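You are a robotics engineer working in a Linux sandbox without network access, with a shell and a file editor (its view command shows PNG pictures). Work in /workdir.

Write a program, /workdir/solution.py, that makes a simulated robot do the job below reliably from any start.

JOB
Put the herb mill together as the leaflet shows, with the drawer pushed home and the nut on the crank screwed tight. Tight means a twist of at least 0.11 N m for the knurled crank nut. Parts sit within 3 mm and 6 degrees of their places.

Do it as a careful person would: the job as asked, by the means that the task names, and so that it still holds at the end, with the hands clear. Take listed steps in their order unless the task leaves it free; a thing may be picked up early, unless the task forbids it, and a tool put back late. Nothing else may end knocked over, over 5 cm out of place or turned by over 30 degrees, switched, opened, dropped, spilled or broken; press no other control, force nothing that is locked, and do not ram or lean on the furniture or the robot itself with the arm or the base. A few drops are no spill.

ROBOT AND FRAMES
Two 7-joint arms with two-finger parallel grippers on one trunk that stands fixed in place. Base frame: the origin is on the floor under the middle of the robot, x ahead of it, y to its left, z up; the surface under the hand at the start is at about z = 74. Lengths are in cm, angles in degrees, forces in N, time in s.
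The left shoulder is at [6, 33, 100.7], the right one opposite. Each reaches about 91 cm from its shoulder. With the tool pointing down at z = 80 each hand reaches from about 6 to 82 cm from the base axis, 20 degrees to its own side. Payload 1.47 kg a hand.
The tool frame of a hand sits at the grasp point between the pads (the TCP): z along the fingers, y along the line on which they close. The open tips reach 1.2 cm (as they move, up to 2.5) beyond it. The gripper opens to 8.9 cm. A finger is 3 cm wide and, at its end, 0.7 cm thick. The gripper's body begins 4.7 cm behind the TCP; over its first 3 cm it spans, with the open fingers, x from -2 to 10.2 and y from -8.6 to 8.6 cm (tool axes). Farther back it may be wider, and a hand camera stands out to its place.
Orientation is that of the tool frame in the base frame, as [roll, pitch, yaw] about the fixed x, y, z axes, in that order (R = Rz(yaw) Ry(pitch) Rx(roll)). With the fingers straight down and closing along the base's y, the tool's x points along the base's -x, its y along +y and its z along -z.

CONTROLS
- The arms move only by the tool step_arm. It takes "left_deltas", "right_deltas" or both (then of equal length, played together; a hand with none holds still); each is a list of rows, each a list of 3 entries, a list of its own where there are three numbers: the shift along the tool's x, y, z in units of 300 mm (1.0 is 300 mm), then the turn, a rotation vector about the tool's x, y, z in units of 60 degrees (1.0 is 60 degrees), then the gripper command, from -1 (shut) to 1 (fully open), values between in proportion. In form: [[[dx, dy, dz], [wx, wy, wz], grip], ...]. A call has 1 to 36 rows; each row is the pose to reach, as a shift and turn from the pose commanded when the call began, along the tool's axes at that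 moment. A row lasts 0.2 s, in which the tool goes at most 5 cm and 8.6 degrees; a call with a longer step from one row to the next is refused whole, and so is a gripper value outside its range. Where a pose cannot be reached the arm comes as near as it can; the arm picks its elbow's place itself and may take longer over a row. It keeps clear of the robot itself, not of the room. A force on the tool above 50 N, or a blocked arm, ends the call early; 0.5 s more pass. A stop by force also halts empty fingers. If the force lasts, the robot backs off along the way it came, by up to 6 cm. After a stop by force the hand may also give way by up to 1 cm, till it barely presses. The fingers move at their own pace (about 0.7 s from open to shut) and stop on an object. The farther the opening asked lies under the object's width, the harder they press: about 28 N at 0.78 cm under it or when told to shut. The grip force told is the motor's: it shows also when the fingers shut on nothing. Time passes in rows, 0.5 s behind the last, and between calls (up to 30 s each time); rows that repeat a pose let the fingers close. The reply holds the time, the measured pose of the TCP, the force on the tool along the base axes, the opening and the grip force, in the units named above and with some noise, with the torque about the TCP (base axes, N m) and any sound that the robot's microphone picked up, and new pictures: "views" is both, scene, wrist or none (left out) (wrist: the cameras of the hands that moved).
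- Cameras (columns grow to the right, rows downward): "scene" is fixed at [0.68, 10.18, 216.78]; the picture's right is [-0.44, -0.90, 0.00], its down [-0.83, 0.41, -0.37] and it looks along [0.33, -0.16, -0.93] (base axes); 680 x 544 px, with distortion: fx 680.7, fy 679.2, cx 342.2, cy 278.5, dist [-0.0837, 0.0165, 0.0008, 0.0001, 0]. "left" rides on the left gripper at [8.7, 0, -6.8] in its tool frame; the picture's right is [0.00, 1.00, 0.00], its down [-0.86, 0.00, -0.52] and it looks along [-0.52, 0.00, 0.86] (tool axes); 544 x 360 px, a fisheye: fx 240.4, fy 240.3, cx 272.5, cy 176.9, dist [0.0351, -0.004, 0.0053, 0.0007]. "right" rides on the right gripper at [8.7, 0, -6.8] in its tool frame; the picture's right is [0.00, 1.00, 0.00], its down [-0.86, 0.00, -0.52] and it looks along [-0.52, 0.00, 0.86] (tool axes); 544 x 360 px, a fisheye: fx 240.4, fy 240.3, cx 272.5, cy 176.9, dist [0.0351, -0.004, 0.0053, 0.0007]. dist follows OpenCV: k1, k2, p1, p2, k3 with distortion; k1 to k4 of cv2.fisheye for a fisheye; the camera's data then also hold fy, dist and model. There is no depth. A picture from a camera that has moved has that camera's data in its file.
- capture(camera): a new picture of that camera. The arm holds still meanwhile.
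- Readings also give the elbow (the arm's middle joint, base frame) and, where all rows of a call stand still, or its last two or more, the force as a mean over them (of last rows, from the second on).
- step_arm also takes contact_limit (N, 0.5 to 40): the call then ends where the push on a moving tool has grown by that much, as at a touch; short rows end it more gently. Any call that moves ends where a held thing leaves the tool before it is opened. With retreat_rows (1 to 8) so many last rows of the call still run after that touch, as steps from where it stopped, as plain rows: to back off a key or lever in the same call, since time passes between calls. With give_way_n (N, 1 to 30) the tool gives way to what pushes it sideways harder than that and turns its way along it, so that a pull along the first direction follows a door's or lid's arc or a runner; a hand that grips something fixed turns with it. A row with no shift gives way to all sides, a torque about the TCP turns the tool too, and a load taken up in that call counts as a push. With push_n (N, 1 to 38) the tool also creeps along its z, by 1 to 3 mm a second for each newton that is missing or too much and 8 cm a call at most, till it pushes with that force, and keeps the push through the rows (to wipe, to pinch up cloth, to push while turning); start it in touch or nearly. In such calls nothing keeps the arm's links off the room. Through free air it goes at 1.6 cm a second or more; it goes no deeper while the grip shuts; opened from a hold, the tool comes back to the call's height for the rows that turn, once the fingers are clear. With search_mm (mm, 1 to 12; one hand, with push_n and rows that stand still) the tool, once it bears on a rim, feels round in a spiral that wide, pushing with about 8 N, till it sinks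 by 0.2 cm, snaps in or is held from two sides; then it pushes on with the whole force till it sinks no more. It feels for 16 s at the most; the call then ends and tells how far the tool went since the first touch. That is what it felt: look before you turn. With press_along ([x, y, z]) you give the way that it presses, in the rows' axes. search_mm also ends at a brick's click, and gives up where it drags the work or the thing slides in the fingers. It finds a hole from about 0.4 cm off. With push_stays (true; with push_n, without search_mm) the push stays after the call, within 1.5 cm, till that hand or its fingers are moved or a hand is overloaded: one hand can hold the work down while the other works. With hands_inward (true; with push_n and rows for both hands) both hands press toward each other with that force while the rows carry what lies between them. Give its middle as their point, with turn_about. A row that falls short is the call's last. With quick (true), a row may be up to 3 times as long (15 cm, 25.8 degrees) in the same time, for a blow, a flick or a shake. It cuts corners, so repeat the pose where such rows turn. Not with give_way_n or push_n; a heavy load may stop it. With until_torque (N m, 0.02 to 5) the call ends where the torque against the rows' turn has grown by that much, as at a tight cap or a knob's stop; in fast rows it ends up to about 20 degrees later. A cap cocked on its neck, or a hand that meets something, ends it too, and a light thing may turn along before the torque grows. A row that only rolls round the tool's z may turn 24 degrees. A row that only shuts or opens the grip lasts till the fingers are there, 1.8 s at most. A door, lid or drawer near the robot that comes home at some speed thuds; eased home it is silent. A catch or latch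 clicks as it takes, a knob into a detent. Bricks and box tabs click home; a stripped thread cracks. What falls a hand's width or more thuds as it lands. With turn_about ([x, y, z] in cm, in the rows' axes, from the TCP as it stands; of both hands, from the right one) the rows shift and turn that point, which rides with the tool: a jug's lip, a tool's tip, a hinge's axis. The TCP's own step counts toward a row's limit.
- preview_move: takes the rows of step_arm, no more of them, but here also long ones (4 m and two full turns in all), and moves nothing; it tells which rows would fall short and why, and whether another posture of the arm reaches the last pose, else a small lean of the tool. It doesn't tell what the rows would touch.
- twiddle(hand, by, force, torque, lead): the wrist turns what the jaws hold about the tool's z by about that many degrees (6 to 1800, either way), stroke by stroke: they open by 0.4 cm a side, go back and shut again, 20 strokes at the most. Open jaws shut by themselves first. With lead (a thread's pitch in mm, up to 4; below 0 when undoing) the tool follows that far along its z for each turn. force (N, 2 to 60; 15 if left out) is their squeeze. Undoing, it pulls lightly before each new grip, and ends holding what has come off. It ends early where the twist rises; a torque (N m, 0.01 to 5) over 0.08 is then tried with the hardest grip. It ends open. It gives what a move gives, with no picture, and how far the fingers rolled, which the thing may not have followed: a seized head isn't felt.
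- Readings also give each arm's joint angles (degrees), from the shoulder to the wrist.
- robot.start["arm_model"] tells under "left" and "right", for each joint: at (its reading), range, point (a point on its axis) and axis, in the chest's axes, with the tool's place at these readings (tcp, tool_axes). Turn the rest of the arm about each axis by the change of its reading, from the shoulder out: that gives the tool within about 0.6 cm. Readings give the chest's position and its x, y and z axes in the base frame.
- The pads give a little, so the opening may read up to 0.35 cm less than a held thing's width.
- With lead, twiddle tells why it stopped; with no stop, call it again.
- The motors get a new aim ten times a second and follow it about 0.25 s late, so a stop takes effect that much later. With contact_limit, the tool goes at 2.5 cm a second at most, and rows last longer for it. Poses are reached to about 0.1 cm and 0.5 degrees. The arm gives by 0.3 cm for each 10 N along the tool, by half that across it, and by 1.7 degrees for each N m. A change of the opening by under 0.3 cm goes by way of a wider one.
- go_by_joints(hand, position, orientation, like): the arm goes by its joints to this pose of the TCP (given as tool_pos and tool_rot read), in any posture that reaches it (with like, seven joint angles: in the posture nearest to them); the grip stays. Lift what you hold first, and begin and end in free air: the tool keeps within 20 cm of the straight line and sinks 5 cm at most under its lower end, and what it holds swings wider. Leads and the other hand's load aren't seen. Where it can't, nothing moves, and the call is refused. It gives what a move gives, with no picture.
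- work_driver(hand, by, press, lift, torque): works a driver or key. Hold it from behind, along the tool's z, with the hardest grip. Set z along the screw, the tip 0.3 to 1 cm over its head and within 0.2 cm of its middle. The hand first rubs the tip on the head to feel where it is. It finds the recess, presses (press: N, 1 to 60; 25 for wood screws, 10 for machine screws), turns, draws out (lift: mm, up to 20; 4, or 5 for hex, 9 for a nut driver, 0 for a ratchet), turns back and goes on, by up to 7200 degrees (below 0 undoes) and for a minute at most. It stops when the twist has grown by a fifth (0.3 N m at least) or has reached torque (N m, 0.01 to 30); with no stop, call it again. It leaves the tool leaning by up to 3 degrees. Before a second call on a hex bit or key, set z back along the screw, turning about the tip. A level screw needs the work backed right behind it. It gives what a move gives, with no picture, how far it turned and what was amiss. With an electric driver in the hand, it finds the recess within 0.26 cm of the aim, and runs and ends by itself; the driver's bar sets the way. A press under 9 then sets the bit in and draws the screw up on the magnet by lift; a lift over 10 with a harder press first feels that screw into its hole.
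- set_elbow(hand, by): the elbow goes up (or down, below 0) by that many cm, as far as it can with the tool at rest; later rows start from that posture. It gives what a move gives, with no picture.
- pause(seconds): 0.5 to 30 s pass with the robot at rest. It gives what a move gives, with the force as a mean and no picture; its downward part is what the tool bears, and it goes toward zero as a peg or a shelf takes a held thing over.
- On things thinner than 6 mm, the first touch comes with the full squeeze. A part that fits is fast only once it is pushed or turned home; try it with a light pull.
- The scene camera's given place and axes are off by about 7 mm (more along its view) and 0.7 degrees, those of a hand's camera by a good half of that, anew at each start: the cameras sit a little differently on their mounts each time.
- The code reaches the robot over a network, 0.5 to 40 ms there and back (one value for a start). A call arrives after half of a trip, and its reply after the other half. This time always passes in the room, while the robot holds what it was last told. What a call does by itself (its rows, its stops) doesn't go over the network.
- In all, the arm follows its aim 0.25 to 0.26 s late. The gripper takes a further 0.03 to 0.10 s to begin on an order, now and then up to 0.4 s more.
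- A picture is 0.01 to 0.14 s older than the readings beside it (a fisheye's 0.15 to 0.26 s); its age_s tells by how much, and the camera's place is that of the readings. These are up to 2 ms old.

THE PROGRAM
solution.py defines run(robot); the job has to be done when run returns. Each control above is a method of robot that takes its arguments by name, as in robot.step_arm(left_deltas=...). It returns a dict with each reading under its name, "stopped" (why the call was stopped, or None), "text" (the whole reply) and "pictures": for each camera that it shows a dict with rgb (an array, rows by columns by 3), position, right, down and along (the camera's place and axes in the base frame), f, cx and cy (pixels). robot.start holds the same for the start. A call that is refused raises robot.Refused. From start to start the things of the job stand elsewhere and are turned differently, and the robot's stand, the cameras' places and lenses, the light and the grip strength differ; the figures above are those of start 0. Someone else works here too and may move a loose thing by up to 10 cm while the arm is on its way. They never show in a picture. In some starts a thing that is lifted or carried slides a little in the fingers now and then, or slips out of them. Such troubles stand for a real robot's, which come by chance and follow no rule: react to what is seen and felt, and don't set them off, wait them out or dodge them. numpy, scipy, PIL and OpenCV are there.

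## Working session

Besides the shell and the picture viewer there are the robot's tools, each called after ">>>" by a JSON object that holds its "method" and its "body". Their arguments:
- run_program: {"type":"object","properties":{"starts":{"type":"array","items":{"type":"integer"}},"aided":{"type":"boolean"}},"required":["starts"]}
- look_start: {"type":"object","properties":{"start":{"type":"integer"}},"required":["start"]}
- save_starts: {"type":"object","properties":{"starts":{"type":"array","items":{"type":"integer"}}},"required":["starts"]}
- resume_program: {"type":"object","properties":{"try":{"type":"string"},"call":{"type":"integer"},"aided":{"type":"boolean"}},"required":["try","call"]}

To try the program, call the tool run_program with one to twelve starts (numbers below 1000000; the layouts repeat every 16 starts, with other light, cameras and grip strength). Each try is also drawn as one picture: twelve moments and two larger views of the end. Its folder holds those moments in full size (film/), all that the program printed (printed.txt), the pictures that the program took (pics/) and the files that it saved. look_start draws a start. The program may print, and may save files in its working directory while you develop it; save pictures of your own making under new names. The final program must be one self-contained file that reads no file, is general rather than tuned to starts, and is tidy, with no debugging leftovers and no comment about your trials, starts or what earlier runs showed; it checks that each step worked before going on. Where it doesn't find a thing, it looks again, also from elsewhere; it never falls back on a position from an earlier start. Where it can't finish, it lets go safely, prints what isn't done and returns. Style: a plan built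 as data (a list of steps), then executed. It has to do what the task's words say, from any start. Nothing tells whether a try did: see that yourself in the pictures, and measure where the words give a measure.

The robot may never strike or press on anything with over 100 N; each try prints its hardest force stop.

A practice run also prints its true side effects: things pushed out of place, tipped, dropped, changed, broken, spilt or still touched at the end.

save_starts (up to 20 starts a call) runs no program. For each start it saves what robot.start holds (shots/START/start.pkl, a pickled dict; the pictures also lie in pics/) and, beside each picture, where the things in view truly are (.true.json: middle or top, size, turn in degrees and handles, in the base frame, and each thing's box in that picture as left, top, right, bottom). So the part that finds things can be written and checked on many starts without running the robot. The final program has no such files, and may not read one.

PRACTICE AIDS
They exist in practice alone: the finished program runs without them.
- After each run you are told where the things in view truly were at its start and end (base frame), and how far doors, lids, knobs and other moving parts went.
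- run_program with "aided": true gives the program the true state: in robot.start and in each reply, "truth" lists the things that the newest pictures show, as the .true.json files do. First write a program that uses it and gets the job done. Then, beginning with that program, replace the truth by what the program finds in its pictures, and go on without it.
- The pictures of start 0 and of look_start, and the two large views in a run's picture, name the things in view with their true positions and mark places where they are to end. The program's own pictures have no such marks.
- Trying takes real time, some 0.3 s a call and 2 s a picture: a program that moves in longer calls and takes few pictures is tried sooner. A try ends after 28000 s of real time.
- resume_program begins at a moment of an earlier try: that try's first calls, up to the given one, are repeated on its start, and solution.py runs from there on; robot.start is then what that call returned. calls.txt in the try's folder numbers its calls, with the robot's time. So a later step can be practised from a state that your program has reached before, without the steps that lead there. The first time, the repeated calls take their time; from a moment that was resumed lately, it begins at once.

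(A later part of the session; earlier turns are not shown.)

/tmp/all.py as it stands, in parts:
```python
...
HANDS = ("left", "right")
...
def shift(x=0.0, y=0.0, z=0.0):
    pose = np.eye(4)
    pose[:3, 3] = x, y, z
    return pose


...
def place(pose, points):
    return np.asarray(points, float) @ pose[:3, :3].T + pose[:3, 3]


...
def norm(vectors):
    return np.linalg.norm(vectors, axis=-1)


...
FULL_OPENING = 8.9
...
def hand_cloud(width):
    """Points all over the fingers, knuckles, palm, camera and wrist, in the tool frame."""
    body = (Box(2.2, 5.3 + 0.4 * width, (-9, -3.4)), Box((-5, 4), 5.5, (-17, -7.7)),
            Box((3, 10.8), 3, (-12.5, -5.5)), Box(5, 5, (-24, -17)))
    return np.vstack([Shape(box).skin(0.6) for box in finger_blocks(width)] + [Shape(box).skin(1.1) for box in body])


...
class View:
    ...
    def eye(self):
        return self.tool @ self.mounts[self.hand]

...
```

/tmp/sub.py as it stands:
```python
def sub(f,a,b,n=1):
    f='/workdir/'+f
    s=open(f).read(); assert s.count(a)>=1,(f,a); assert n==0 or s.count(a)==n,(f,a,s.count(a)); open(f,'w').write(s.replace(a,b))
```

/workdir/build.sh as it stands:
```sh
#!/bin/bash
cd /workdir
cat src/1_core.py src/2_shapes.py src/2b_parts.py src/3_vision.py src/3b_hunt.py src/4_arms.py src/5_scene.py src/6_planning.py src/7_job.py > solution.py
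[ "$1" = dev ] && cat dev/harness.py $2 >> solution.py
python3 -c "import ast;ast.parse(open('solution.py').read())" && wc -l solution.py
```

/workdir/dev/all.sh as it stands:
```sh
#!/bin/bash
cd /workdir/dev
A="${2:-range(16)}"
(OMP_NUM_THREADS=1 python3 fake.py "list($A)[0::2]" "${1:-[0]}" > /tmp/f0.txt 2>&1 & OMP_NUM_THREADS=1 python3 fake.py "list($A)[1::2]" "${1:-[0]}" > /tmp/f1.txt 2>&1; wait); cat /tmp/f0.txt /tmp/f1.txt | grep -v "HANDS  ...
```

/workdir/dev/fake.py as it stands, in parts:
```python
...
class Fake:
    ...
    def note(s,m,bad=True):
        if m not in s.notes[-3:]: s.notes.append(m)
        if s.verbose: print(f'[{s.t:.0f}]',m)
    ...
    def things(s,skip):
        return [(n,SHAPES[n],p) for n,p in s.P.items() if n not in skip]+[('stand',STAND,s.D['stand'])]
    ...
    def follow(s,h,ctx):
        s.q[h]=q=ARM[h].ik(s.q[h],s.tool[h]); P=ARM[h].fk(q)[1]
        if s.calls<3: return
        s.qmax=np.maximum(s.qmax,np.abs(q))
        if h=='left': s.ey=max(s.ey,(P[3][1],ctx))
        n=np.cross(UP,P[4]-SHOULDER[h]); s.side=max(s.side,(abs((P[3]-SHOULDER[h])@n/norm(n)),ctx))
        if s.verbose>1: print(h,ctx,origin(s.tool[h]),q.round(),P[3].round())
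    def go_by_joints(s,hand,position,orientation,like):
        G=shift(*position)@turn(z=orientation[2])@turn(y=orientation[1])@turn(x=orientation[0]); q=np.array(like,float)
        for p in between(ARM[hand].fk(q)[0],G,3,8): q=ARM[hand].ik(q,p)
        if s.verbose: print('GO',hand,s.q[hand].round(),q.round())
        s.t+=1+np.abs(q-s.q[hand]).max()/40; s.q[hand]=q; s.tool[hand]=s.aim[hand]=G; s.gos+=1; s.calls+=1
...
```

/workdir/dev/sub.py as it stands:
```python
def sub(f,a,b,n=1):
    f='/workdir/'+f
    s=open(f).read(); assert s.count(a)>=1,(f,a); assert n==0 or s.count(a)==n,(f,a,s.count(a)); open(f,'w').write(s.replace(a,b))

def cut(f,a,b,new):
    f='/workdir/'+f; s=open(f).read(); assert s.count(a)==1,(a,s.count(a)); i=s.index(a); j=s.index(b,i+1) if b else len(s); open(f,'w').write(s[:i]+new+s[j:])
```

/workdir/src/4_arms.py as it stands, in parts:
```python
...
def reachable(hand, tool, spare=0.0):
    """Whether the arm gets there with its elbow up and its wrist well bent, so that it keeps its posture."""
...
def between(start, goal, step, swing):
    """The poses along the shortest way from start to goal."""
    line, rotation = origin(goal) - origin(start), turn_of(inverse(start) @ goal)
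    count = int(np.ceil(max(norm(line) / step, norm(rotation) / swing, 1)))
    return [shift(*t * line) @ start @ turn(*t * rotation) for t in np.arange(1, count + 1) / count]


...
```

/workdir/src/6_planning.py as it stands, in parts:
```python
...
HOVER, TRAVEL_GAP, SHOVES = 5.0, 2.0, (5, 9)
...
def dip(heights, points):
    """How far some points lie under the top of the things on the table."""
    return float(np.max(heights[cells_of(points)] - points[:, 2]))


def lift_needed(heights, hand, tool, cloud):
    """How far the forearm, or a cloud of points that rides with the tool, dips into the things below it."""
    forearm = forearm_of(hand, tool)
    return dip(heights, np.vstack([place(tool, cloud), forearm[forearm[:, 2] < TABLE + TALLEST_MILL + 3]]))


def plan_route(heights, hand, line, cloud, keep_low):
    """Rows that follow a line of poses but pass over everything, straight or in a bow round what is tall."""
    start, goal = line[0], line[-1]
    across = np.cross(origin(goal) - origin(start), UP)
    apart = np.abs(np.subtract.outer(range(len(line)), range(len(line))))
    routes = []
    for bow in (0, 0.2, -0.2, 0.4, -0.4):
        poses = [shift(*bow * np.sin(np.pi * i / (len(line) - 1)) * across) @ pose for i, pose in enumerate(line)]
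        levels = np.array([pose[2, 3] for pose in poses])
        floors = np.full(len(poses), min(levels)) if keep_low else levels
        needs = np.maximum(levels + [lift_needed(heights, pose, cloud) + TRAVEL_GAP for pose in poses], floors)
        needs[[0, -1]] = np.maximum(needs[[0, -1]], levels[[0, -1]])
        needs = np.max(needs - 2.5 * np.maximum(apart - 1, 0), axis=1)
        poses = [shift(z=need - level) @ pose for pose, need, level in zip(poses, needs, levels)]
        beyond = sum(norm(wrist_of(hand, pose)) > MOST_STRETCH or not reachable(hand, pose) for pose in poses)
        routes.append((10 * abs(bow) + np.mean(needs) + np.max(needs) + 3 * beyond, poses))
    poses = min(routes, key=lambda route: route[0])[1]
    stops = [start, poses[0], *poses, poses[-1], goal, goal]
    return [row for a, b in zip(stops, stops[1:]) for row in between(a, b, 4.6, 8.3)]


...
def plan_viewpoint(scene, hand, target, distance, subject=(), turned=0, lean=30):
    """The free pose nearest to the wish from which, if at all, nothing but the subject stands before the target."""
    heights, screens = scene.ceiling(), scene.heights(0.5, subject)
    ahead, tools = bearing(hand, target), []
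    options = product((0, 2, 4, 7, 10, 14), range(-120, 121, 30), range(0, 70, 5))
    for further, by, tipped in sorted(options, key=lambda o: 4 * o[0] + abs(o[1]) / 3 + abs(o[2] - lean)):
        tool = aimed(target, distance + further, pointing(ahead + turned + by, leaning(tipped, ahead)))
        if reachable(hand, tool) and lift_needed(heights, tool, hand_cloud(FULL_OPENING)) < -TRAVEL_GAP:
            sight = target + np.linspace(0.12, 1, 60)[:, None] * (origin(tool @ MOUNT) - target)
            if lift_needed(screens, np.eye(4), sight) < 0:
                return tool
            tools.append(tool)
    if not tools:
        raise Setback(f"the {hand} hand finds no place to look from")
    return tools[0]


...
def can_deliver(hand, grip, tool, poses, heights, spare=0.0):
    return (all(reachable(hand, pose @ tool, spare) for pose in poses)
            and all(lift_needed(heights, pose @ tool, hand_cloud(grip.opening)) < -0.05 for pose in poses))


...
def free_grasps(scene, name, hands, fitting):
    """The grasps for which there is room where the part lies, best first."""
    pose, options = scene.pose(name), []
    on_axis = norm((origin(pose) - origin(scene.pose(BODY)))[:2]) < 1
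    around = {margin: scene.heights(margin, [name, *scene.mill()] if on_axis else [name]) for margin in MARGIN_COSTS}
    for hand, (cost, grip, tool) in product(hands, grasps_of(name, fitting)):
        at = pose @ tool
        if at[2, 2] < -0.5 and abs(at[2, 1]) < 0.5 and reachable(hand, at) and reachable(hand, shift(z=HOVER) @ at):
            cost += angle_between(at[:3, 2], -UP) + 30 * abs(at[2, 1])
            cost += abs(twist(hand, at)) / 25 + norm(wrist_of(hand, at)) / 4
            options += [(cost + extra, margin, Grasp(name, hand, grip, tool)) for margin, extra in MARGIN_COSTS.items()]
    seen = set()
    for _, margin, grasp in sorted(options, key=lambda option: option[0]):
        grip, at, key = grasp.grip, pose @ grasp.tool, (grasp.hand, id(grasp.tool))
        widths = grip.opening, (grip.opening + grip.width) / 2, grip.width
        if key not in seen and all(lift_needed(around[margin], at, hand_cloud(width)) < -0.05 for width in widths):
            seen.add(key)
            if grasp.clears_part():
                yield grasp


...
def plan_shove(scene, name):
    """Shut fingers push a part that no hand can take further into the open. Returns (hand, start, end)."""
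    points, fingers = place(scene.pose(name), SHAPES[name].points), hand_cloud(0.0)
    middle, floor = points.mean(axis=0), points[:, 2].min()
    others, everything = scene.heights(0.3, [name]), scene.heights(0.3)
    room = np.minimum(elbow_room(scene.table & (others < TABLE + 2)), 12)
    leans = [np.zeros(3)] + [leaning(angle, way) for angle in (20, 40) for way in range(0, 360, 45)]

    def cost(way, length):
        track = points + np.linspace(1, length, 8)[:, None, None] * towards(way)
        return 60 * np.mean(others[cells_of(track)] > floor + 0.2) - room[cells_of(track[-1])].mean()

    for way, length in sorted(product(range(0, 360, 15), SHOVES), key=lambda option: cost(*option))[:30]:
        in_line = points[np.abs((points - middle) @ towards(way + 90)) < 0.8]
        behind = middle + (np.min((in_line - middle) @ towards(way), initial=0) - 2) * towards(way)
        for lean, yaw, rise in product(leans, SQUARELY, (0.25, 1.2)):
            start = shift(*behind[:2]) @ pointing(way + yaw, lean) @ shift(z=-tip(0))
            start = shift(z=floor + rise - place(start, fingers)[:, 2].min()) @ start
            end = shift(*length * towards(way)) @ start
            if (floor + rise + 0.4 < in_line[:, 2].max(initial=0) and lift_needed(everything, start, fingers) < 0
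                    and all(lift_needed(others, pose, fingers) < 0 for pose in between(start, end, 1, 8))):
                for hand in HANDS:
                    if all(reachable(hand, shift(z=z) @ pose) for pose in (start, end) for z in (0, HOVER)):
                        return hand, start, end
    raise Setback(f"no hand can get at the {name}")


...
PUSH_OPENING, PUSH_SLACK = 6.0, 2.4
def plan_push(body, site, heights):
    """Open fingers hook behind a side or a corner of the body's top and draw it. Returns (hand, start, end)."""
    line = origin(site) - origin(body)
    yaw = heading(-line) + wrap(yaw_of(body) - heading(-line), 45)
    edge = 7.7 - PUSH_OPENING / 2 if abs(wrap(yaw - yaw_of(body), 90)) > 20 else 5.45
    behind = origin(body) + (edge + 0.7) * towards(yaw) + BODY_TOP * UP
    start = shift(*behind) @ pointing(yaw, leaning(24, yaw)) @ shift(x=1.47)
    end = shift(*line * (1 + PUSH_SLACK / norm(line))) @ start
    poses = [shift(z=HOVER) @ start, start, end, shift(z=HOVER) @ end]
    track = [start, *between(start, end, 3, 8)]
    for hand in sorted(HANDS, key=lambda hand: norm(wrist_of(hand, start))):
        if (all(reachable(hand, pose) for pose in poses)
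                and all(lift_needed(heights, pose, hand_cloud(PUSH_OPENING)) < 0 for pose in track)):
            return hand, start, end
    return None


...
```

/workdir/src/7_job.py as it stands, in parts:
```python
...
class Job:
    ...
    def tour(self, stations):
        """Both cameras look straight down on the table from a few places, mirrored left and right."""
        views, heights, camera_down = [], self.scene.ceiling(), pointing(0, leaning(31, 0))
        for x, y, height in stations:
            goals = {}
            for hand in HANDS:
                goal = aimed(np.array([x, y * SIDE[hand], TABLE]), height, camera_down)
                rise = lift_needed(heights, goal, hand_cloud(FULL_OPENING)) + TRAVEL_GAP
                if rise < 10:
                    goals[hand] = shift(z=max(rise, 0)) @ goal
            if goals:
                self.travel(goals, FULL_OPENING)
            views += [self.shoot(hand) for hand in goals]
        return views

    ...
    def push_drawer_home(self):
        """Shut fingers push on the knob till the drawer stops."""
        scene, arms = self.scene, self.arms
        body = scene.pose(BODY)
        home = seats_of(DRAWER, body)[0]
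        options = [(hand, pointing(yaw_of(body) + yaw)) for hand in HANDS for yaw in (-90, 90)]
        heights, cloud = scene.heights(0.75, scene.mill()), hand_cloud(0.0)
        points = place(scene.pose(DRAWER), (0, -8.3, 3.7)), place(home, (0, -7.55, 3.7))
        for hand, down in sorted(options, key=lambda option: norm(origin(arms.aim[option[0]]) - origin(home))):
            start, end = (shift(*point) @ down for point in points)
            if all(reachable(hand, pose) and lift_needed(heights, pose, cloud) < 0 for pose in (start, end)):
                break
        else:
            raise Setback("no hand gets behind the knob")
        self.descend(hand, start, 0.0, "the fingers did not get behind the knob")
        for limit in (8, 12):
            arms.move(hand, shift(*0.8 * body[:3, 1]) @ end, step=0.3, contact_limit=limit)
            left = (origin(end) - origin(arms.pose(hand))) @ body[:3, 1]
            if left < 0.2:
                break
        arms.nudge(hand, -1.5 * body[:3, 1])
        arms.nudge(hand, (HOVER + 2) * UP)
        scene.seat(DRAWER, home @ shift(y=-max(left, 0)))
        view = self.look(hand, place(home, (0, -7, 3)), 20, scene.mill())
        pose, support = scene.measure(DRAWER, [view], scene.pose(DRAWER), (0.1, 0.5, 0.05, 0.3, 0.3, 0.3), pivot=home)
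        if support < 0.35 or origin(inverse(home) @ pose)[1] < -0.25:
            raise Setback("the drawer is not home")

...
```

```bash
cd /workdir/dev && python3 - <<'EOF'
from sub import *
f='src/6_planning.py'
sub(f,"needs = np.maximum(levels + [lift_needed(heights, pose, cloud) + TRAVEL_GAP for pose in poses], floors)","needs = np.maximum(levels + [lift_needed(heights, hand, pose, cloud) + TRAVEL_GAP for pose in poses], floors)")
sub(f,"lift_needed(heights, tool, hand_cloud(FULL_OPENING)) < -TRAVEL_GAP","lift_needed(heights, hand, tool, hand_cloud(FULL_OPENING)) < -TRAVEL_GAP")
sub(f,"lift_needed(screens, np.eye(4), sight) < 0","dip(screens, sight) < 0")
sub(f,"lift_needed(heights, pose @ tool, hand_cloud(grip.opening)) < -0.05","lift_needed(heights, hand, pose @ tool, hand_cloud(grip.opening)) < -0.05")
sub(f,"""        grip, at, key = grasp.grip, pose @ grasp.tool, (grasp.hand, id(grasp.tool))
        widths = grip.opening, (grip.opening + grip.width) / 2, grip.width
        if key not in seen and all(lift_needed(around[margin], at, hand_cloud(width)) < -0.05 for width in widths):
""","""        hand, grip, at, key = grasp.hand, grasp.grip, pose @ grasp.tool, (grasp.hand, id(grasp.tool))
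        clouds = map(hand_cloud, (grip.opening, (grip.opening + grip.width) / 2, grip.width))
        if key not in seen and all(lift_needed(around[margin], hand, at, cloud) < -0.05 for cloud in clouds):
""")
sub(f,"""            if (floor + rise + 0.4 < in_line[:, 2].max(initial=0) and lift_needed(everything, start, fingers) < 0
                    and all(lift_needed(others, pose, fingers) < 0 for pose in between(start, end, 1, 8))):
                for hand in HANDS:
                    if all(reachable(hand, shift(z=z) @ pose) for pose in (start, end) for z in (0, HOVER)):
                        return hand, start, end
""","""            if floor + rise + 0.4 < in_line[:, 2].max(initial=0) and dip(everything, place(start, fingers)) < 0:
                for hand in HANDS:
                    if (all(reachable(hand, shift(z=z) @ pose) for pose in (start, end) for z in (0, HOVER))
                            and all(lift_needed(others, hand, at, fingers) < 0 for at in between(start, end, 1, 8))):
                        return hand, start, end
""")
sub(f,"lift_needed(heights, pose, hand_cloud(PUSH_OPENING)) < 0","lift_needed(heights, hand, pose, hand_cloud(PUSH_OPENING)) < 0")
sub('src/7_job.py',"lift_needed(heights, goal, hand_cloud(FULL_OPENING))","lift_needed(heights, hand, goal, hand_cloud(FULL_OPENING))")
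sub('src/7_job.py',"lift_needed(heights, pose, cloud) < 0 for","lift_needed(heights, hand, pose, cloud) < 0 for")
# fake: true forearm check
sub('dev/fake.py',"        if s.calls<3: return\n","""        if s.calls<3: return
        seg=P[5]+np.linspace(0,1,30)[:,None]*(P[3]-P[5])
        if seg[:,2].min()<102:
            for n,sh,p in s.things([s.hold[h][0]] if h in s.hold else []):
                pts=place(p,sh.points)
                if pts[:,2].max()>seg[:,2].min()-6:
                    d=norm(pts[:,None]-seg).min()
                    if d<5.5: s.note(f'FOREARM {h} {n} {d:.0f} {ctx}')
""")
EOF
./all.sh '[0]' > /tmp/after.txt; diff <(sed 's/ t=.*site/ site/' /tmp/before.txt) <(sed 's/ t=.*site/ site/' /tmp/after.txt); grep -o "cpu=[0-9]*" /tmp/after.txt | tr '\n' ' '
```

```text
cpu=28 cpu=29 cpu=25 cpu=20 cpu=20 cpu=21 cpu=18 cpu=28 cpu=34 cpu=24 cpu=27 cpu=34 cpu=22 cpu=21 cpu=24 cpu=19 
```

```bash
cd /workdir/dev && DROP=0.35 timeout 570 ./all.sh '[1]' | cut -c1-230
```

```text
L0 s1 t=672 calls=253 pics=72 cpu=32 err=0.07 crank=4 site=(47,0) sep=1 cov~R pushR10 dra~L draL rinR spiL hopR hopL covR craR nutR
       displaced cover
       dropped hopper at [43. 13. 74.] tilt 0
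       HIT right hand spindle in mount/present
       > put the hopper on: the hopper slipped out of the fingers round the spindle
L2 s1 t=825 calls=293 pics=99 cpu=52 err=0.07 crank=4 site=(51,5) sep=1 cra~L pushL9 dra~L draR dra~L draR rinL rinL spiL hopR hopL covR craL nutR
       displaced hopper
       dropped drawer at [64.  4. 74.] tilt 0
       dropped ring burr at [42. 15. 74.] tilt 0
       dropped hopper at [63.  5. 74.] tilt 0
       HIT right hand spindle in mount/present
       > put the hopper on: the hopper slipped out of the fingers round the spindle
L4 s1 t=887 calls=304 pics=102 cpu=125 err=0.07 crank=4 site=(59,-4) sep=2 rin~R dra~R8 draL rinL spiL hopR hop~R8 hopL hop~L148 hop~L148 hop~L70 hopL covR craR nutR
       displaced cover
       dropped hopper at [69.  2. 74.] tilt 0
       > put the hopper on: the hopper slipped out of the fingers round the spindle
       dropped hopper at [45.  3. 80.] tilt 180
       dropped hopper at [44.  6. 80.] tilt 180
       HIT left hand hopper in mount/fetch/set_aside/put_down
       HIT left hand hopper in mount/fetch/set_aside/put_down/check_hold
       settled hopper from tilt 72 to 90
L6 s1 t=941 calls=314 pics=109 cpu=42 err=0.07 crank=3 site=(54,-3) sep=2 dra~L draR rin~L16 rinL spiL spi~R110 spiL70 hopL hopR covR craR SHOVER40 cra~R90 cra~L70 craR nutR
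       displaced hopper
       dropped spindle at [46.  5. 76.] tilt 96
       settled spindle from tilt 96 to 96
       dropped hopper at [ 44. -12.  74.] tilt 0
       dropped crank at [65. -5. 75.] tilt 90
       settled crank from tilt 90 to 90
L8 s1 t=959 calls=317 pics=110 cpu=82 err=0.07 crank=4 site=(43,10) sep=1 dra~L draR rinL rinL rin~L148 rin~L90 rinL spiL hopL covR cov~R122 cov~R110 covR craL nut~R16 nutR
       displaced cover
       dropped ring burr at [54. 19. 74.] tilt 0
       dropped ring burr at [51. 19. 76.] tilt 180
       settled ring burr from tilt 80 to 90
       settled ring burr from tilt 20 to 0
       dropped cover at [56. -9. 78.] tilt 141
       settled cover from tilt 72 to 141
       settled cover from tilt 35 to 0
L10 s1 t=853 calls=292 pics=102 cpu=33 err=0.07 crank=4 site=(47,14) sep=1 pushL12 draL dra~L draL rinL rinL spiL spi~L90 spiR70 hopL covR craR nutR
       displaced body
       dropped drawer at [59. 24. 74.] tilt 0
       dropped ring burr at [57. 26. 74.] tilt 0
       dropped spindle at [61. 19. 76.] tilt 96
       settled spindle from tilt 96 to 96
L12 s1 t=949 calls=309 pics=108 cpu=72 err=0.07 crank=4 site=(45,4) sep=1 draL rin~L8 rinL spiL hopR hop~L70 hopR covR cra~R craR cra~L122 craL cra~R122 craR nutR
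       displaced body
       dropped hopper at [ 44. -10.  77.] tilt 90
       settled hopper from tilt 20 to 0
       dropped crank at [ 45. -10.  80.] tilt 160
       settled crank from tilt 35 to 0
       dropped crank at [54. -7. 80.] tilt 160
L14 s1 t=974 calls=347 pics=107 cpu=125 err=0.07 crank=4 site=(51,10) sep=1 dra~L cra~L pushL19 draL dra~L draR rin~L16 rinL spiL hopR cov~R16 covR cov~L148 cov~R148 cov~R110 covR craR nutR
       displaced nut
       dropped drawer at [62.  3. 74.] tilt 0
       dropped cover at [47. -0. 76.] tilt 180
       settled cover from tilt 72 to 141
       settled cover from tilt 35 to 0
L1 s1 t=951 calls=322 pics=108 cpu=70 err=0.07 crank=4 site=(57,0) sep=2 pushR12 draL rin~L24 rinL rinR spiL hopR hop~R148 hop~R45 hopL cov~R8 covR cra~R16 craL nutR
       displaced hopper
       dropped ring burr at [66. -4. 74.] tilt 0
       dropped hopper at [ 61. -10.  80.] tilt 180
       settled hopper from tilt 72 to 90
       dropped cover at [ 58. -44.  75.] tilt 0
L3 s1 t=942 calls=318 pics=105 cpu=103 err=0.07 crank=4 site=(58,-1) sep=2 hop~R draL rinL rin~R122 rin~L70 rinR spiL hopL covR covR cra~L8 craR cra~L122 craR nutR
       displaced ring burr
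       dropped ring burr at [47.  0. 76.] tilt 180
       settled ring burr from tilt 80 to 90
       dropped cover at [ 56. -36.  75.] tilt 0
       dropped crank at [43.  0. 80.] tilt 160
       settled crank from tilt 35 to 0
L5 s1 t=872 calls=302 pics=105 cpu=63 err=0.07 crank=4 site=(49,11) sep=1 pushL8 draL rin~L8 rinL spiL hopR hop~R148 hop~R70 hopR hopL cov~L8 covR cra~L craR nutR
       displaced body
       dropped hopper at [63. -9. 80.] tilt 180
       settled hopper from tilt 72 to 90
       dropped hopper at [ 41. -12.  74.] tilt 0
       HIT right hand hopper in mount/fetch/set_aside/put_down
       HIT right hand hopper in mount/fetch/set_aside/put_down/check_hold
       dropped hopper at [57.  1. 74.] tilt 0
L7 s1 t=889 calls=315 pics=104 cpu=57 err=0.07 crank=4 site=(53,7) sep=1 rin~L cra~L pushL21 draL rinL spiL hopR cov~L24 covR cov~L148 covL covL craR nut~R8 nutR
       displaced drawer
       dropped cover at [57. 17. 76.] tilt 180
       dropped cover at [50. 20. 74.] tilt 0
       dropped cover at [59. 17. 74.] tilt 0
L9 s1 t=854 calls=292 pics=102 cpu=36 err=0.07 crank=4 site=(57,-1) sep=2 rin~R pushR9 draL draL rinL rinL spiL spi~R122 spiL70 hopR covR craR nutR
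       displaced crank
       dropped drawer at [53. 28. 75.] tilt 0
       dropped ring burr at [45. -5. 74.] tilt 0
       dropped spindle at [61.  9. 76.] tilt 96
       settled spindle from tilt 96 to 96
L11 s1 t=527 calls=213 pics=56 cpu=20 err=0.07 crank=4 site=(53,-8) sep=2 pushR13 draL rinR spiL hopR covR cra~R craR nutR
       displaced ring burr
L13 s1 t=826 calls=290 pics=101 cpu=39 err=0.07 crank=4 site=(55,3) sep=2 cra~L pushL18 draL draL dra~L draL rin~L8 rinL spiL hop~R24 hopR covR craL nutR
       displaced drawer
       dropped drawer at [63. 42. 75.] tilt 0
       dropped drawer at [58. 28. 74.] tilt 0
       dropped drawer at [50. 42. 74.] tilt 0
L15 s1 t=821 calls=273 pics=98 cpu=40 err=0.07 crank=3 site=(48,13) sep=1 pushL13 dra~L draL rinL spiL spi~R135 spiR70 hopR covR craR nutR
       displaced body
       dropped drawer at [46. 61. 74.] tilt 0
       dropped spindle at [38.  9. 76.] tilt 96
       dropped spindle at [37. 11. 76.] tilt 96
```

```bash
cd /workdir && awk 'length>120{print FILENAME": "FNR}' src/*.py; ./build.sh dev
```

```text
2243 solution.py
```

>>> {"method": "run_program", "body": {"starts": [160,161,162,163,164,165,166,167,168,169,170,171], "aided": true}}

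```text
start 160: the program ran to its end; ended at 705 s after 364 calls; force stops 0; side effects: none; picture: runs/022_start160/film.png
truly, at the start (base frame, cm): herb mill body middle [58.1, -1.8, 78.8], turned 71.0 degrees; powder drawer middle [62.0, 29.5, 77.0], turned -90.0 degrees; ring burr middle [36.7, 8.2, 75.1], turned -85.0 degrees; burr spindle middle [66.6, 14.0, 81.4], turned -90.0 degrees; brass hopper middle [57.2, -15.6, 76.8], turned -14.0 degrees; hopper cover middle [45.7, -18.0, 75.2], turned 97.0 degrees; mill crank middle [40.4, -39.0, 75.9], turned 28.0 degrees; knurled crank nut middle [57.2, -32.8, 75.7], turned 138.0 degrees; crank board middle [61.1, -35.2, 74.5], turned -87.0 degrees; burr board middle [62.1, 22.0, 75.5], turned -90.0 degrees; mill leaflet middle [88.4, -24.8, 87.3], turned -84.0 degrees
truly, at the end (base frame, cm): herb mill body middle [48.7, 0.7, 78.8], turned 69.0 degrees; powder drawer middle [50.9, -0.1, 78.4], turned 69.0 degrees; ring burr middle [48.7, 0.6, 84.1], turned -110.0 degrees; brass hopper middle [48.8, 0.6, 87.0], turned 9.0 degrees; hopper cover middle [48.7, 0.7, 90.4], turned 122.0 degrees; mill crank middle [49.8, 4.2, 93.6], turned 72.0 degrees; knurled crank nut middle [48.7, 0.7, 93.6], turned -131.0 degrees; crank board middle [61.1, -35.2, 74.5], turned -87.0 degrees; burr board middle [62.1, 22.1, 75.5], turned -90.0 degrees; mill leaflet middle [88.4, -24.8, 87.3], turned -84.0 degrees
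[177] slide the drawer into the body: the drawer slipped out of the fingers
[705] The herb mill is put together.

start 161: the program ran to its end; ended at 841 s after 424 calls; force stops 0; side effects: none; picture: runs/022_start161/film.png
truly, at the start (base frame, cm): herb mill body middle [69.5, -0.9, 78.8], turned -131.0 degrees; powder drawer middle [64.7, 31.3, 77.0], turned -89.0 degrees; ring burr middle [76.4, 27.1, 75.8], turned -9.0 degrees; burr spindle middle [69.6, 15.9, 81.4], turned -89.0 degrees; brass hopper middle [53.6, -15.2, 76.8], turned -85.0 degrees; hopper cover middle [77.6, -32.1, 75.2], turned 82.0 degrees; mill crank middle [77.0, -20.9, 75.9], turned 91.0 degrees; knurled crank nut middle [72.1, -45.3, 75.7], turned 132.0 degrees; burr board middle [64.9, 23.8, 75.5], turned -89.0 degrees; crank board middle [62.4, -36.0, 74.5], turned -83.0 degrees
truly, at the end (base frame, cm): herb mill body middle [58.1, -0.4, 78.8], turned -131.0 degrees; powder drawer middle [56.5, 1.2, 78.4], turned -131.0 degrees; ring burr middle [58.1, -0.3, 84.1], turned -131.0 degrees; brass hopper middle [58.1, -0.3, 87.0], turned -81.0 degrees; hopper cover middle [58.1, -0.4, 90.4], turned 43.0 degrees; mill crank middle [55.9, -3.3, 93.6], turned -127.0 degrees; knurled crank nut middle [58.1, -0.4, 93.6], turned -175.0 degrees; crank board middle [62.4, -36.0, 74.5], turned -83.0 degrees; burr board middle [64.9, 23.8, 75.5], turned -89.0 degrees
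[333] seat the ring burr in the notches: the ring burr slipped out of the fingers
[841] The herb mill is put together.

start 162: the program ran to its end; ended at 620 s after 340 calls; force stops 0; side effects: none; picture: runs/022_start162/film.png
truly, at the start (base frame, cm): herb mill body middle [60.5, 0.1, 78.8], turned 82.0 degrees; powder drawer middle [52.9, 37.5, 77.0], turned -84.0 degrees; ring burr middle [70.5, 20.3, 75.1], turned 121.0 degrees; burr spindle middle [59.1, 22.6, 81.4], turned -84.0 degrees; brass hopper middle [62.6, -31.9, 77.6], turned -40.0 degrees; hopper cover middle [69.1, -14.9, 75.2], turned 143.0 degrees; mill crank middle [48.2, 6.0, 75.9], turned 95.0 degrees; knurled crank nut middle [37.1, -31.1, 74.9], turned -117.0 degrees; burr board middle [53.8, 30.1, 75.5], turned -84.0 degrees; crank board middle [59.7, -34.4, 74.5], turned -90.0 degrees
truly, at the end (base frame, cm): herb mill body middle [52.4, 2.6, 78.8], turned 85.0 degrees; powder drawer middle [54.7, 2.4, 78.4], turned 85.0 degrees; ring burr middle [52.4, 2.6, 84.1], turned 85.0 degrees; brass hopper middle [52.4, 2.6, 87.0], turned -1.0 degrees; hopper cover middle [52.4, 2.6, 90.4], turned -178.0 degrees; mill crank middle [52.5, 6.3, 93.6], turned 88.0 degrees; knurled crank nut middle [52.4, 2.6, 93.6], turned 161.0 degrees; crank board middle [59.7, -34.4, 74.5], turned -90.0 degrees; burr board middle [53.8, 30.1, 75.5], turned -84.0 degrees
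[620] The herb mill is put together.

start 163: the program ran to its end; ended at 1078 s after 575 calls; force stops 0; side effects: none; picture: runs/022_start163/film.png
truly, at the start (base frame, cm): herb mill body middle [58.5, -1.3, 78.8], turned -86.0 degrees; powder drawer middle [67.6, 30.7, 77.0], turned -72.0 degrees; ring burr middle [44.2, 8.5, 75.1], turned -7.0 degrees; burr spindle middle [67.8, 19.7, 81.4], turned -102.0 degrees; brass hopper middle [45.6, -3.6, 76.8], turned 35.0 degrees; hopper cover middle [53.4, -38.9, 76.0], turned -113.0 degrees; mill crank middle [72.7, 3.1, 75.9], turned 97.0 degrees; knurled crank nut middle [51.1, -14.1, 74.9], turned -33.0 degrees; crank board middle [59.4, -32.6, 74.5], turned -96.0 degrees; burr board middle [65.1, 28.5, 75.5], turned -102.0 degrees
truly, at the end (base frame, cm): herb mill body middle [58.5, -1.3, 78.8], turned -86.0 degrees; powder drawer middle [56.2, -1.6, 78.4], turned -86.0 degrees; ring burr middle [58.5, -1.3, 84.1], turned -85.0 degrees; brass hopper middle [58.5, -1.4, 87.0], turned 72.0 degrees; hopper cover middle [58.6, -1.3, 90.4], turned -64.0 degrees; mill crank middle [59.1, -4.9, 93.6], turned -81.0 degrees; knurled crank nut middle [58.6, -1.3, 93.6], turned -109.0 degrees; crank board middle [59.4, -32.6, 74.5], turned -96.0 degrees; burr board middle [65.1, 28.5, 75.5], turned -102.0 degrees; mill leaflet middle [87.4, -24.8, 87.3], turned -87.0 degrees
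[73] find the body and the parts: the front of the body cannot be made out
[182] slide the drawer into the body: the hopper slipped out of the fingers
[265] slide the drawer into the body: the drawer slipped out of the fingers
[612] put the crank on the square: the crank slipped out of the fingers
[680] put the crank on the square: the crank slipped out of the fingers
[751] put the crank on the square: the crank slipped out of the fingers
[1078] The herb mill is put together.

start 164: the program ran to its end; ended at 1022 s after 534 calls; force stops 0; side effects: none; picture: runs/022_start164/film.png
truly, at the start (base frame, cm): herb mill body middle [58.7, -3.7, 78.8], turned -68.0 degrees; powder drawer middle [72.4, 2.4, 76.2], turned -180.0 degrees; ring burr middle [42.8, -13.1, 75.1], turned -1.0 degrees; burr spindle middle [67.7, 20.8, 81.4], turned -65.0 degrees; brass hopper middle [65.1, -18.9, 76.8], turned 62.0 degrees; hopper cover middle [42.6, -27.6, 75.2], turned 77.0 degrees; mill crank middle [38.7, -49.3, 75.9], turned 33.0 degrees; knurled crank nut middle [66.2, -48.3, 75.7], turned -65.0 degrees; burr board middle [60.2, 26.1, 75.5], turned -65.0 degrees
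truly, at the end (base frame, cm): herb mill body middle [58.7, -3.7, 78.8], turned -68.0 degrees; powder drawer middle [56.6, -4.6, 78.4], turned -68.0 degrees; ring burr middle [58.7, -3.8, 84.1], turned 111.0 degrees; brass hopper middle [58.8, -3.8, 87.0], turned 89.0 degrees; hopper cover middle [58.8, -3.8, 90.4], turned 98.0 degrees; mill crank middle [60.3, -7.1, 93.6], turned -65.0 degrees; knurled crank nut middle [58.7, -3.8, 93.6], turned -107.0 degrees; crank board middle [61.8, -39.8, 74.5], turned -90.0 degrees; burr board middle [60.2, 26.1, 75.5], turned -65.0 degrees
[146] slide the drawer into the body: the drawer slipped out of the fingers
[316] slide the drawer into the body: the drawer is no longer where it was
[572] seat the ring burr in the notches: the ring burr slipped out of the fingers
[1022] The herb mill is put together.

start 165: the program ran to its end; ended at 854 s after 447 calls; force stops 0; side effects: none; picture: runs/022_start165/film.png
truly, at the start (base frame, cm): herb mill body middle [61.2, 15.0, 78.8], turned -101.0 degrees; powder drawer middle [69.6, 51.0, 77.0], turned -93.0 degrees; ring burr middle [74.4, 8.9, 75.1], turned 103.0 degrees; burr spindle middle [73.3, 35.3, 81.4], turned -93.0 degrees; brass hopper middle [68.4, -15.1, 77.6], turned -77.0 degrees; hopper cover middle [71.9, 0.5, 75.2], turned -5.0 degrees; mill crank middle [44.1, -0.6, 75.9], turned -5.0 degrees; knurled crank nut middle [71.1, -29.3, 75.7], turned -85.0 degrees; crank board middle [63.2, -18.6, 74.5], turned -87.0 degrees; burr board middle [69.3, 43.5, 75.5], turned -93.0 degrees
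truly, at the end (base frame, cm): herb mill body middle [52.0, 10.4, 78.8], turned -102.0 degrees; powder drawer middle [49.7, 10.7, 78.4], turned -102.0 degrees; ring burr middle [52.0, 10.4, 84.1], turned 80.0 degrees; brass hopper middle [52.0, 10.4, 87.0], turned -43.0 degrees; hopper cover middle [52.0, 10.3, 90.4], turned -43.0 degrees; mill crank middle [51.5, 6.7, 93.6], turned -98.0 degrees; knurled crank nut middle [52.0, 10.3, 93.7], turned -165.0 degrees; burr board middle [69.3, 43.5, 75.5], turned -93.0 degrees; crank board middle [63.2, -18.6, 74.5], turned -87.0 degrees
[346] put the cover on: the cover slipped out of the fingers
[437] put the cover on: the cover slipped out of the fingers
[854] The herb mill is put together.

start 166: the program ran to its end; ended at 914 s after 512 calls; force stops 0; side effects: none; picture: runs/022_start166/film.png
truly, at the start (base frame, cm): herb mill body middle [53.5, -3.1, 78.8], turned 51.0 degrees; powder drawer middle [59.4, 33.5, 77.0], turned -92.0 degrees; ring burr middle [70.9, 22.3, 75.7], turned -69.0 degrees; burr spindle middle [63.5, 17.8, 81.4], turned -92.0 degrees; brass hopper middle [68.2, 5.1, 76.8], turned 71.0 degrees; hopper cover middle [62.8, -28.6, 76.0], turned 179.0 degrees; mill crank middle [43.9, -30.0, 75.9], turned -47.0 degrees; knurled crank nut middle [61.9, -37.0, 75.7], turned 74.0 degrees; crank board middle [60.8, -29.7, 74.5], turned -91.0 degrees; burr board middle [59.3, 26.0, 75.5], turned -92.0 degrees
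truly, at the end (base frame, cm): herb mill body middle [53.5, -3.1, 78.8], turned 51.0 degrees; powder drawer middle [55.3, -4.5, 78.4], turned 51.0 degrees; ring burr middle [53.5, -3.2, 84.1], turned -128.0 degrees; brass hopper middle [53.5, -3.1, 87.0], turned 31.0 degrees; hopper cover middle [53.5, -3.1, 90.4], turned -120.0 degrees; mill crank middle [55.6, -0.1, 93.6], turned 55.0 degrees; knurled crank nut middle [53.5, -3.2, 93.6], turned 64.0 degrees; crank board middle [60.8, -29.7, 74.5], turned -91.0 degrees; burr board middle [59.3, 26.0, 75.5], turned -92.0 degrees; mill leaflet middle [88.7, -26.5, 87.3], turned -99.0 degrees
[143] slide the drawer into the body: the drawer slipped out of the fingers
[334] slide the drawer into the body: the drawer does not go in
[486] seat the ring burr in the notches: the ring burr slipped out of the fingers
[914] The herb mill is put together.

start 167: the program ran to its end; ended at 769 s after 393 calls; force stops 0; side effects: none; picture: runs/022_start167/film.png
truly, at the start (base frame, cm): herb mill body middle [73.1, 17.4, 78.8], turned -11.0 degrees; powder drawer middle [65.5, 53.6, 77.0], turned 164.0 degrees; ring burr middle [54.1, 16.5, 75.1], turned 104.0 degrees; burr spindle middle [66.3, 36.7, 81.4], turned -107.0 degrees; brass hopper middle [67.2, -18.8, 77.6], turned -33.0 degrees; hopper cover middle [78.6, 3.8, 75.2], turned 15.0 degrees; mill crank middle [61.2, -0.7, 75.9], turned -107.0 degrees; knurled crank nut middle [73.0, -10.2, 75.7], turned 174.0 degrees
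truly, at the end (base frame, cm): herb mill body middle [54.1, 8.6, 78.8], turned -13.0 degrees; powder drawer middle [53.7, 6.3, 78.4], turned -13.0 degrees; ring burr middle [54.1, 8.6, 84.1], turned 168.0 degrees; brass hopper middle [54.2, 8.6, 87.0], turned 0.0 degrees; hopper cover middle [54.1, 8.5, 90.4], turned -91.0 degrees; mill crank middle [57.8, 8.0, 93.6], turned -9.0 degrees; knurled crank nut middle [54.2, 8.5, 93.6], turned -159.0 degrees; burr board middle [64.3, 45.7, 75.5], turned -107.0 degrees; crank board middle [71.0, -19.1, 74.5], turned -106.0 degrees
[121] slide the drawer into the body: the crank is no longer where it was
[769] The herb mill is put together.

start 168: the program ran to its end; ended at 609 s after 328 calls; force stops 0; side effects: none; picture: runs/022_start168/film.png
truly, at the start (base frame, cm): herb mill body middle [42.6, 10.3, 78.8], turned -112.0 degrees; powder drawer middle [63.7, 49.7, 77.0], turned -88.0 degrees; ring burr middle [59.8, 17.5, 75.1], turned -35.0 degrees; burr spindle middle [68.8, 34.4, 81.4], turned -88.0 degrees; brass hopper middle [66.1, 5.7, 76.8], turned -76.0 degrees; hopper cover middle [56.6, -26.5, 76.0], turned -46.0 degrees; mill crank middle [41.1, -10.4, 75.9], turned -119.0 degrees; knurled crank nut middle [74.0, -7.0, 74.9], turned -76.0 degrees; crank board middle [59.1, -16.8, 74.5], turned -90.0 degrees
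truly, at the end (base frame, cm): herb mill body middle [42.6, 10.3, 78.8], turned -112.0 degrees; powder drawer middle [40.5, 11.1, 78.4], turned -112.0 degrees; ring burr middle [42.5, 10.3, 84.1], turned -112.0 degrees; brass hopper middle [42.5, 10.3, 87.0], turned -98.0 degrees; hopper cover middle [42.5, 10.3, 90.4], turned 21.0 degrees; mill crank middle [41.5, 6.7, 93.6], turned -108.0 degrees; knurled crank nut middle [42.6, 10.3, 93.6], turned -160.0 degrees; burr board middle [64.0, 42.2, 75.5], turned -88.0 degrees; crank board middle [59.1, -16.8, 74.5], turned -90.0 degrees
[609] The herb mill is put together.

start 169: the program ran to its end; ended at 677 s after 352 calls; force stops 0; side effects: none; picture: runs/022_start169/film.png
truly, at the start (base frame, cm): herb mill body middle [65.8, -7.1, 78.8], turned -58.0 degrees; powder drawer middle [57.7, 32.3, 77.0], turned -152.0 degrees; ring burr middle [47.6, -6.1, 75.1], turned 21.0 degrees; burr spindle middle [64.5, 17.7, 81.4], turned -75.0 degrees; brass hopper middle [46.1, -52.1, 76.8], turned -20.0 degrees; hopper cover middle [67.0, -39.0, 76.0], turned -98.0 degrees; mill crank middle [61.2, -24.1, 76.7], turned 140.0 degrees; knurled crank nut middle [43.0, -26.8, 74.9], turned 20.0 degrees; crank board middle [62.2, -32.5, 74.5], turned -90.0 degrees; burr board middle [58.1, 24.3, 75.5], turned -75.0 degrees
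truly, at the end (base frame, cm): herb mill body middle [58.3, -2.1, 78.8], turned -60.0 degrees; powder drawer middle [56.3, -3.2, 78.4], turned -60.0 degrees; ring burr middle [58.3, -2.0, 84.1], turned 119.0 degrees; brass hopper middle [58.3, -2.0, 87.0], turned 54.0 degrees; hopper cover middle [58.3, -2.0, 90.4], turned -66.0 degrees; mill crank middle [60.3, -5.2, 93.6], turned -57.0 degrees; knurled crank nut middle [58.3, -2.1, 93.6], turned 46.0 degrees; crank board middle [62.2, -32.5, 74.5], turned -90.0 degrees; burr board middle [58.1, 24.3, 75.5], turned -75.0 degrees; mill leaflet middle [89.1, -27.9, 87.3], turned -84.0 degrees
[241] seat the ring burr in the notches: the ring burr slipped out of the fingers
[677] The herb mill is put together.

start 170: the program ran to its end; ended at 602 s after 303 calls; force stops 0; side effects: none; picture: runs/022_start170/film.png
truly, at the start (base frame, cm): herb mill body middle [58.2, 15.9, 78.8], turned -4.0 degrees; powder drawer middle [60.5, 48.8, 77.0], turned 148.0 degrees; ring burr middle [60.2, 34.5, 75.9], turned -68.0 degrees; burr spindle middle [67.5, 33.8, 81.4], turned -88.0 degrees; brass hopper middle [61.8, 2.7, 76.8], turned 2.0 degrees; hopper cover middle [66.1, -7.5, 76.0], turned 25.0 degrees; mill crank middle [47.3, -34.5, 75.9], turned 157.0 degrees; knurled crank nut middle [36.1, -18.5, 74.9], turned -151.0 degrees; crank board middle [60.4, -17.1, 74.5], turned -88.0 degrees; burr board middle [62.8, 41.6, 75.5], turned -88.0 degrees
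truly, at the end (base frame, cm): herb mill body middle [52.5, 10.3, 78.8], turned -3.0 degrees; powder drawer middle [52.4, 8.0, 78.4], turned -3.0 degrees; ring burr middle [52.5, 10.4, 84.1], turned 176.0 degrees; brass hopper middle [52.5, 10.3, 87.0], turned -1.0 degrees; hopper cover middle [52.5, 10.3, 90.4], turned 23.0 degrees; mill crank middle [56.2, 10.3, 93.6], turned 0.0 degrees; knurled crank nut middle [52.5, 10.3, 93.6], turned -39.0 degrees; burr board middle [62.8, 41.6, 75.5], turned -88.0 degrees; crank board middle [60.4, -17.1, 74.5], turned -88.0 degrees
[108] slide the drawer into the body: the hopper is no longer where it was
[602] The herb mill is put together.

start 171: the program ran to its end; ended at 936 s after 494 calls; force stops 0; side effects: none; picture: runs/022_start171/film.png
truly, at the start (base frame, cm): herb mill body middle [67.1, -8.1, 78.8], turned -110.0 degrees; powder drawer middle [56.5, 31.0, 77.0], turned -135.0 degrees; ring burr middle [48.7, 9.2, 75.7], turned 0.0 degrees; burr spindle middle [62.7, 17.2, 81.4], turned -82.0 degrees; brass hopper middle [40.2, -21.6, 76.8], turned -85.0 degrees; hopper cover middle [62.7, -38.1, 76.0], turned -6.0 degrees; mill crank middle [36.4, -30.8, 75.9], turned 7.0 degrees; knurled crank nut middle [56.2, -37.0, 75.7], turned -126.0 degrees; burr board middle [57.2, 24.6, 75.5], turned -83.0 degrees; crank board middle [62.7, -32.6, 74.5], turned -96.0 degrees
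truly, at the end (base frame, cm): herb mill body middle [56.5, -4.1, 78.8], turned -111.0 degrees; powder drawer middle [54.4, -3.3, 78.4], turned -111.0 degrees; ring burr middle [56.5, -4.2, 84.1], turned 70.0 degrees; brass hopper middle [56.5, -4.1, 87.0], turned -61.0 degrees; hopper cover middle [56.5, -4.1, 90.4], turned 17.0 degrees; mill crank middle [55.5, -7.6, 93.6], turned -107.0 degrees; knurled crank nut middle [56.5, -4.1, 93.6], turned 137.0 degrees; crank board middle [62.7, -32.6, 74.5], turned -96.0 degrees; burr board middle [57.2, 24.6, 75.5], turned -83.0 degrees
[269] slide the drawer into the body: the drawer jams
[385] seat the ring burr in the notches: the ring burr slipped out of the fingers
[463] seat the ring burr in the notches: the ring burr slipped out of the fingers
[936] The herb mill is put together.
```

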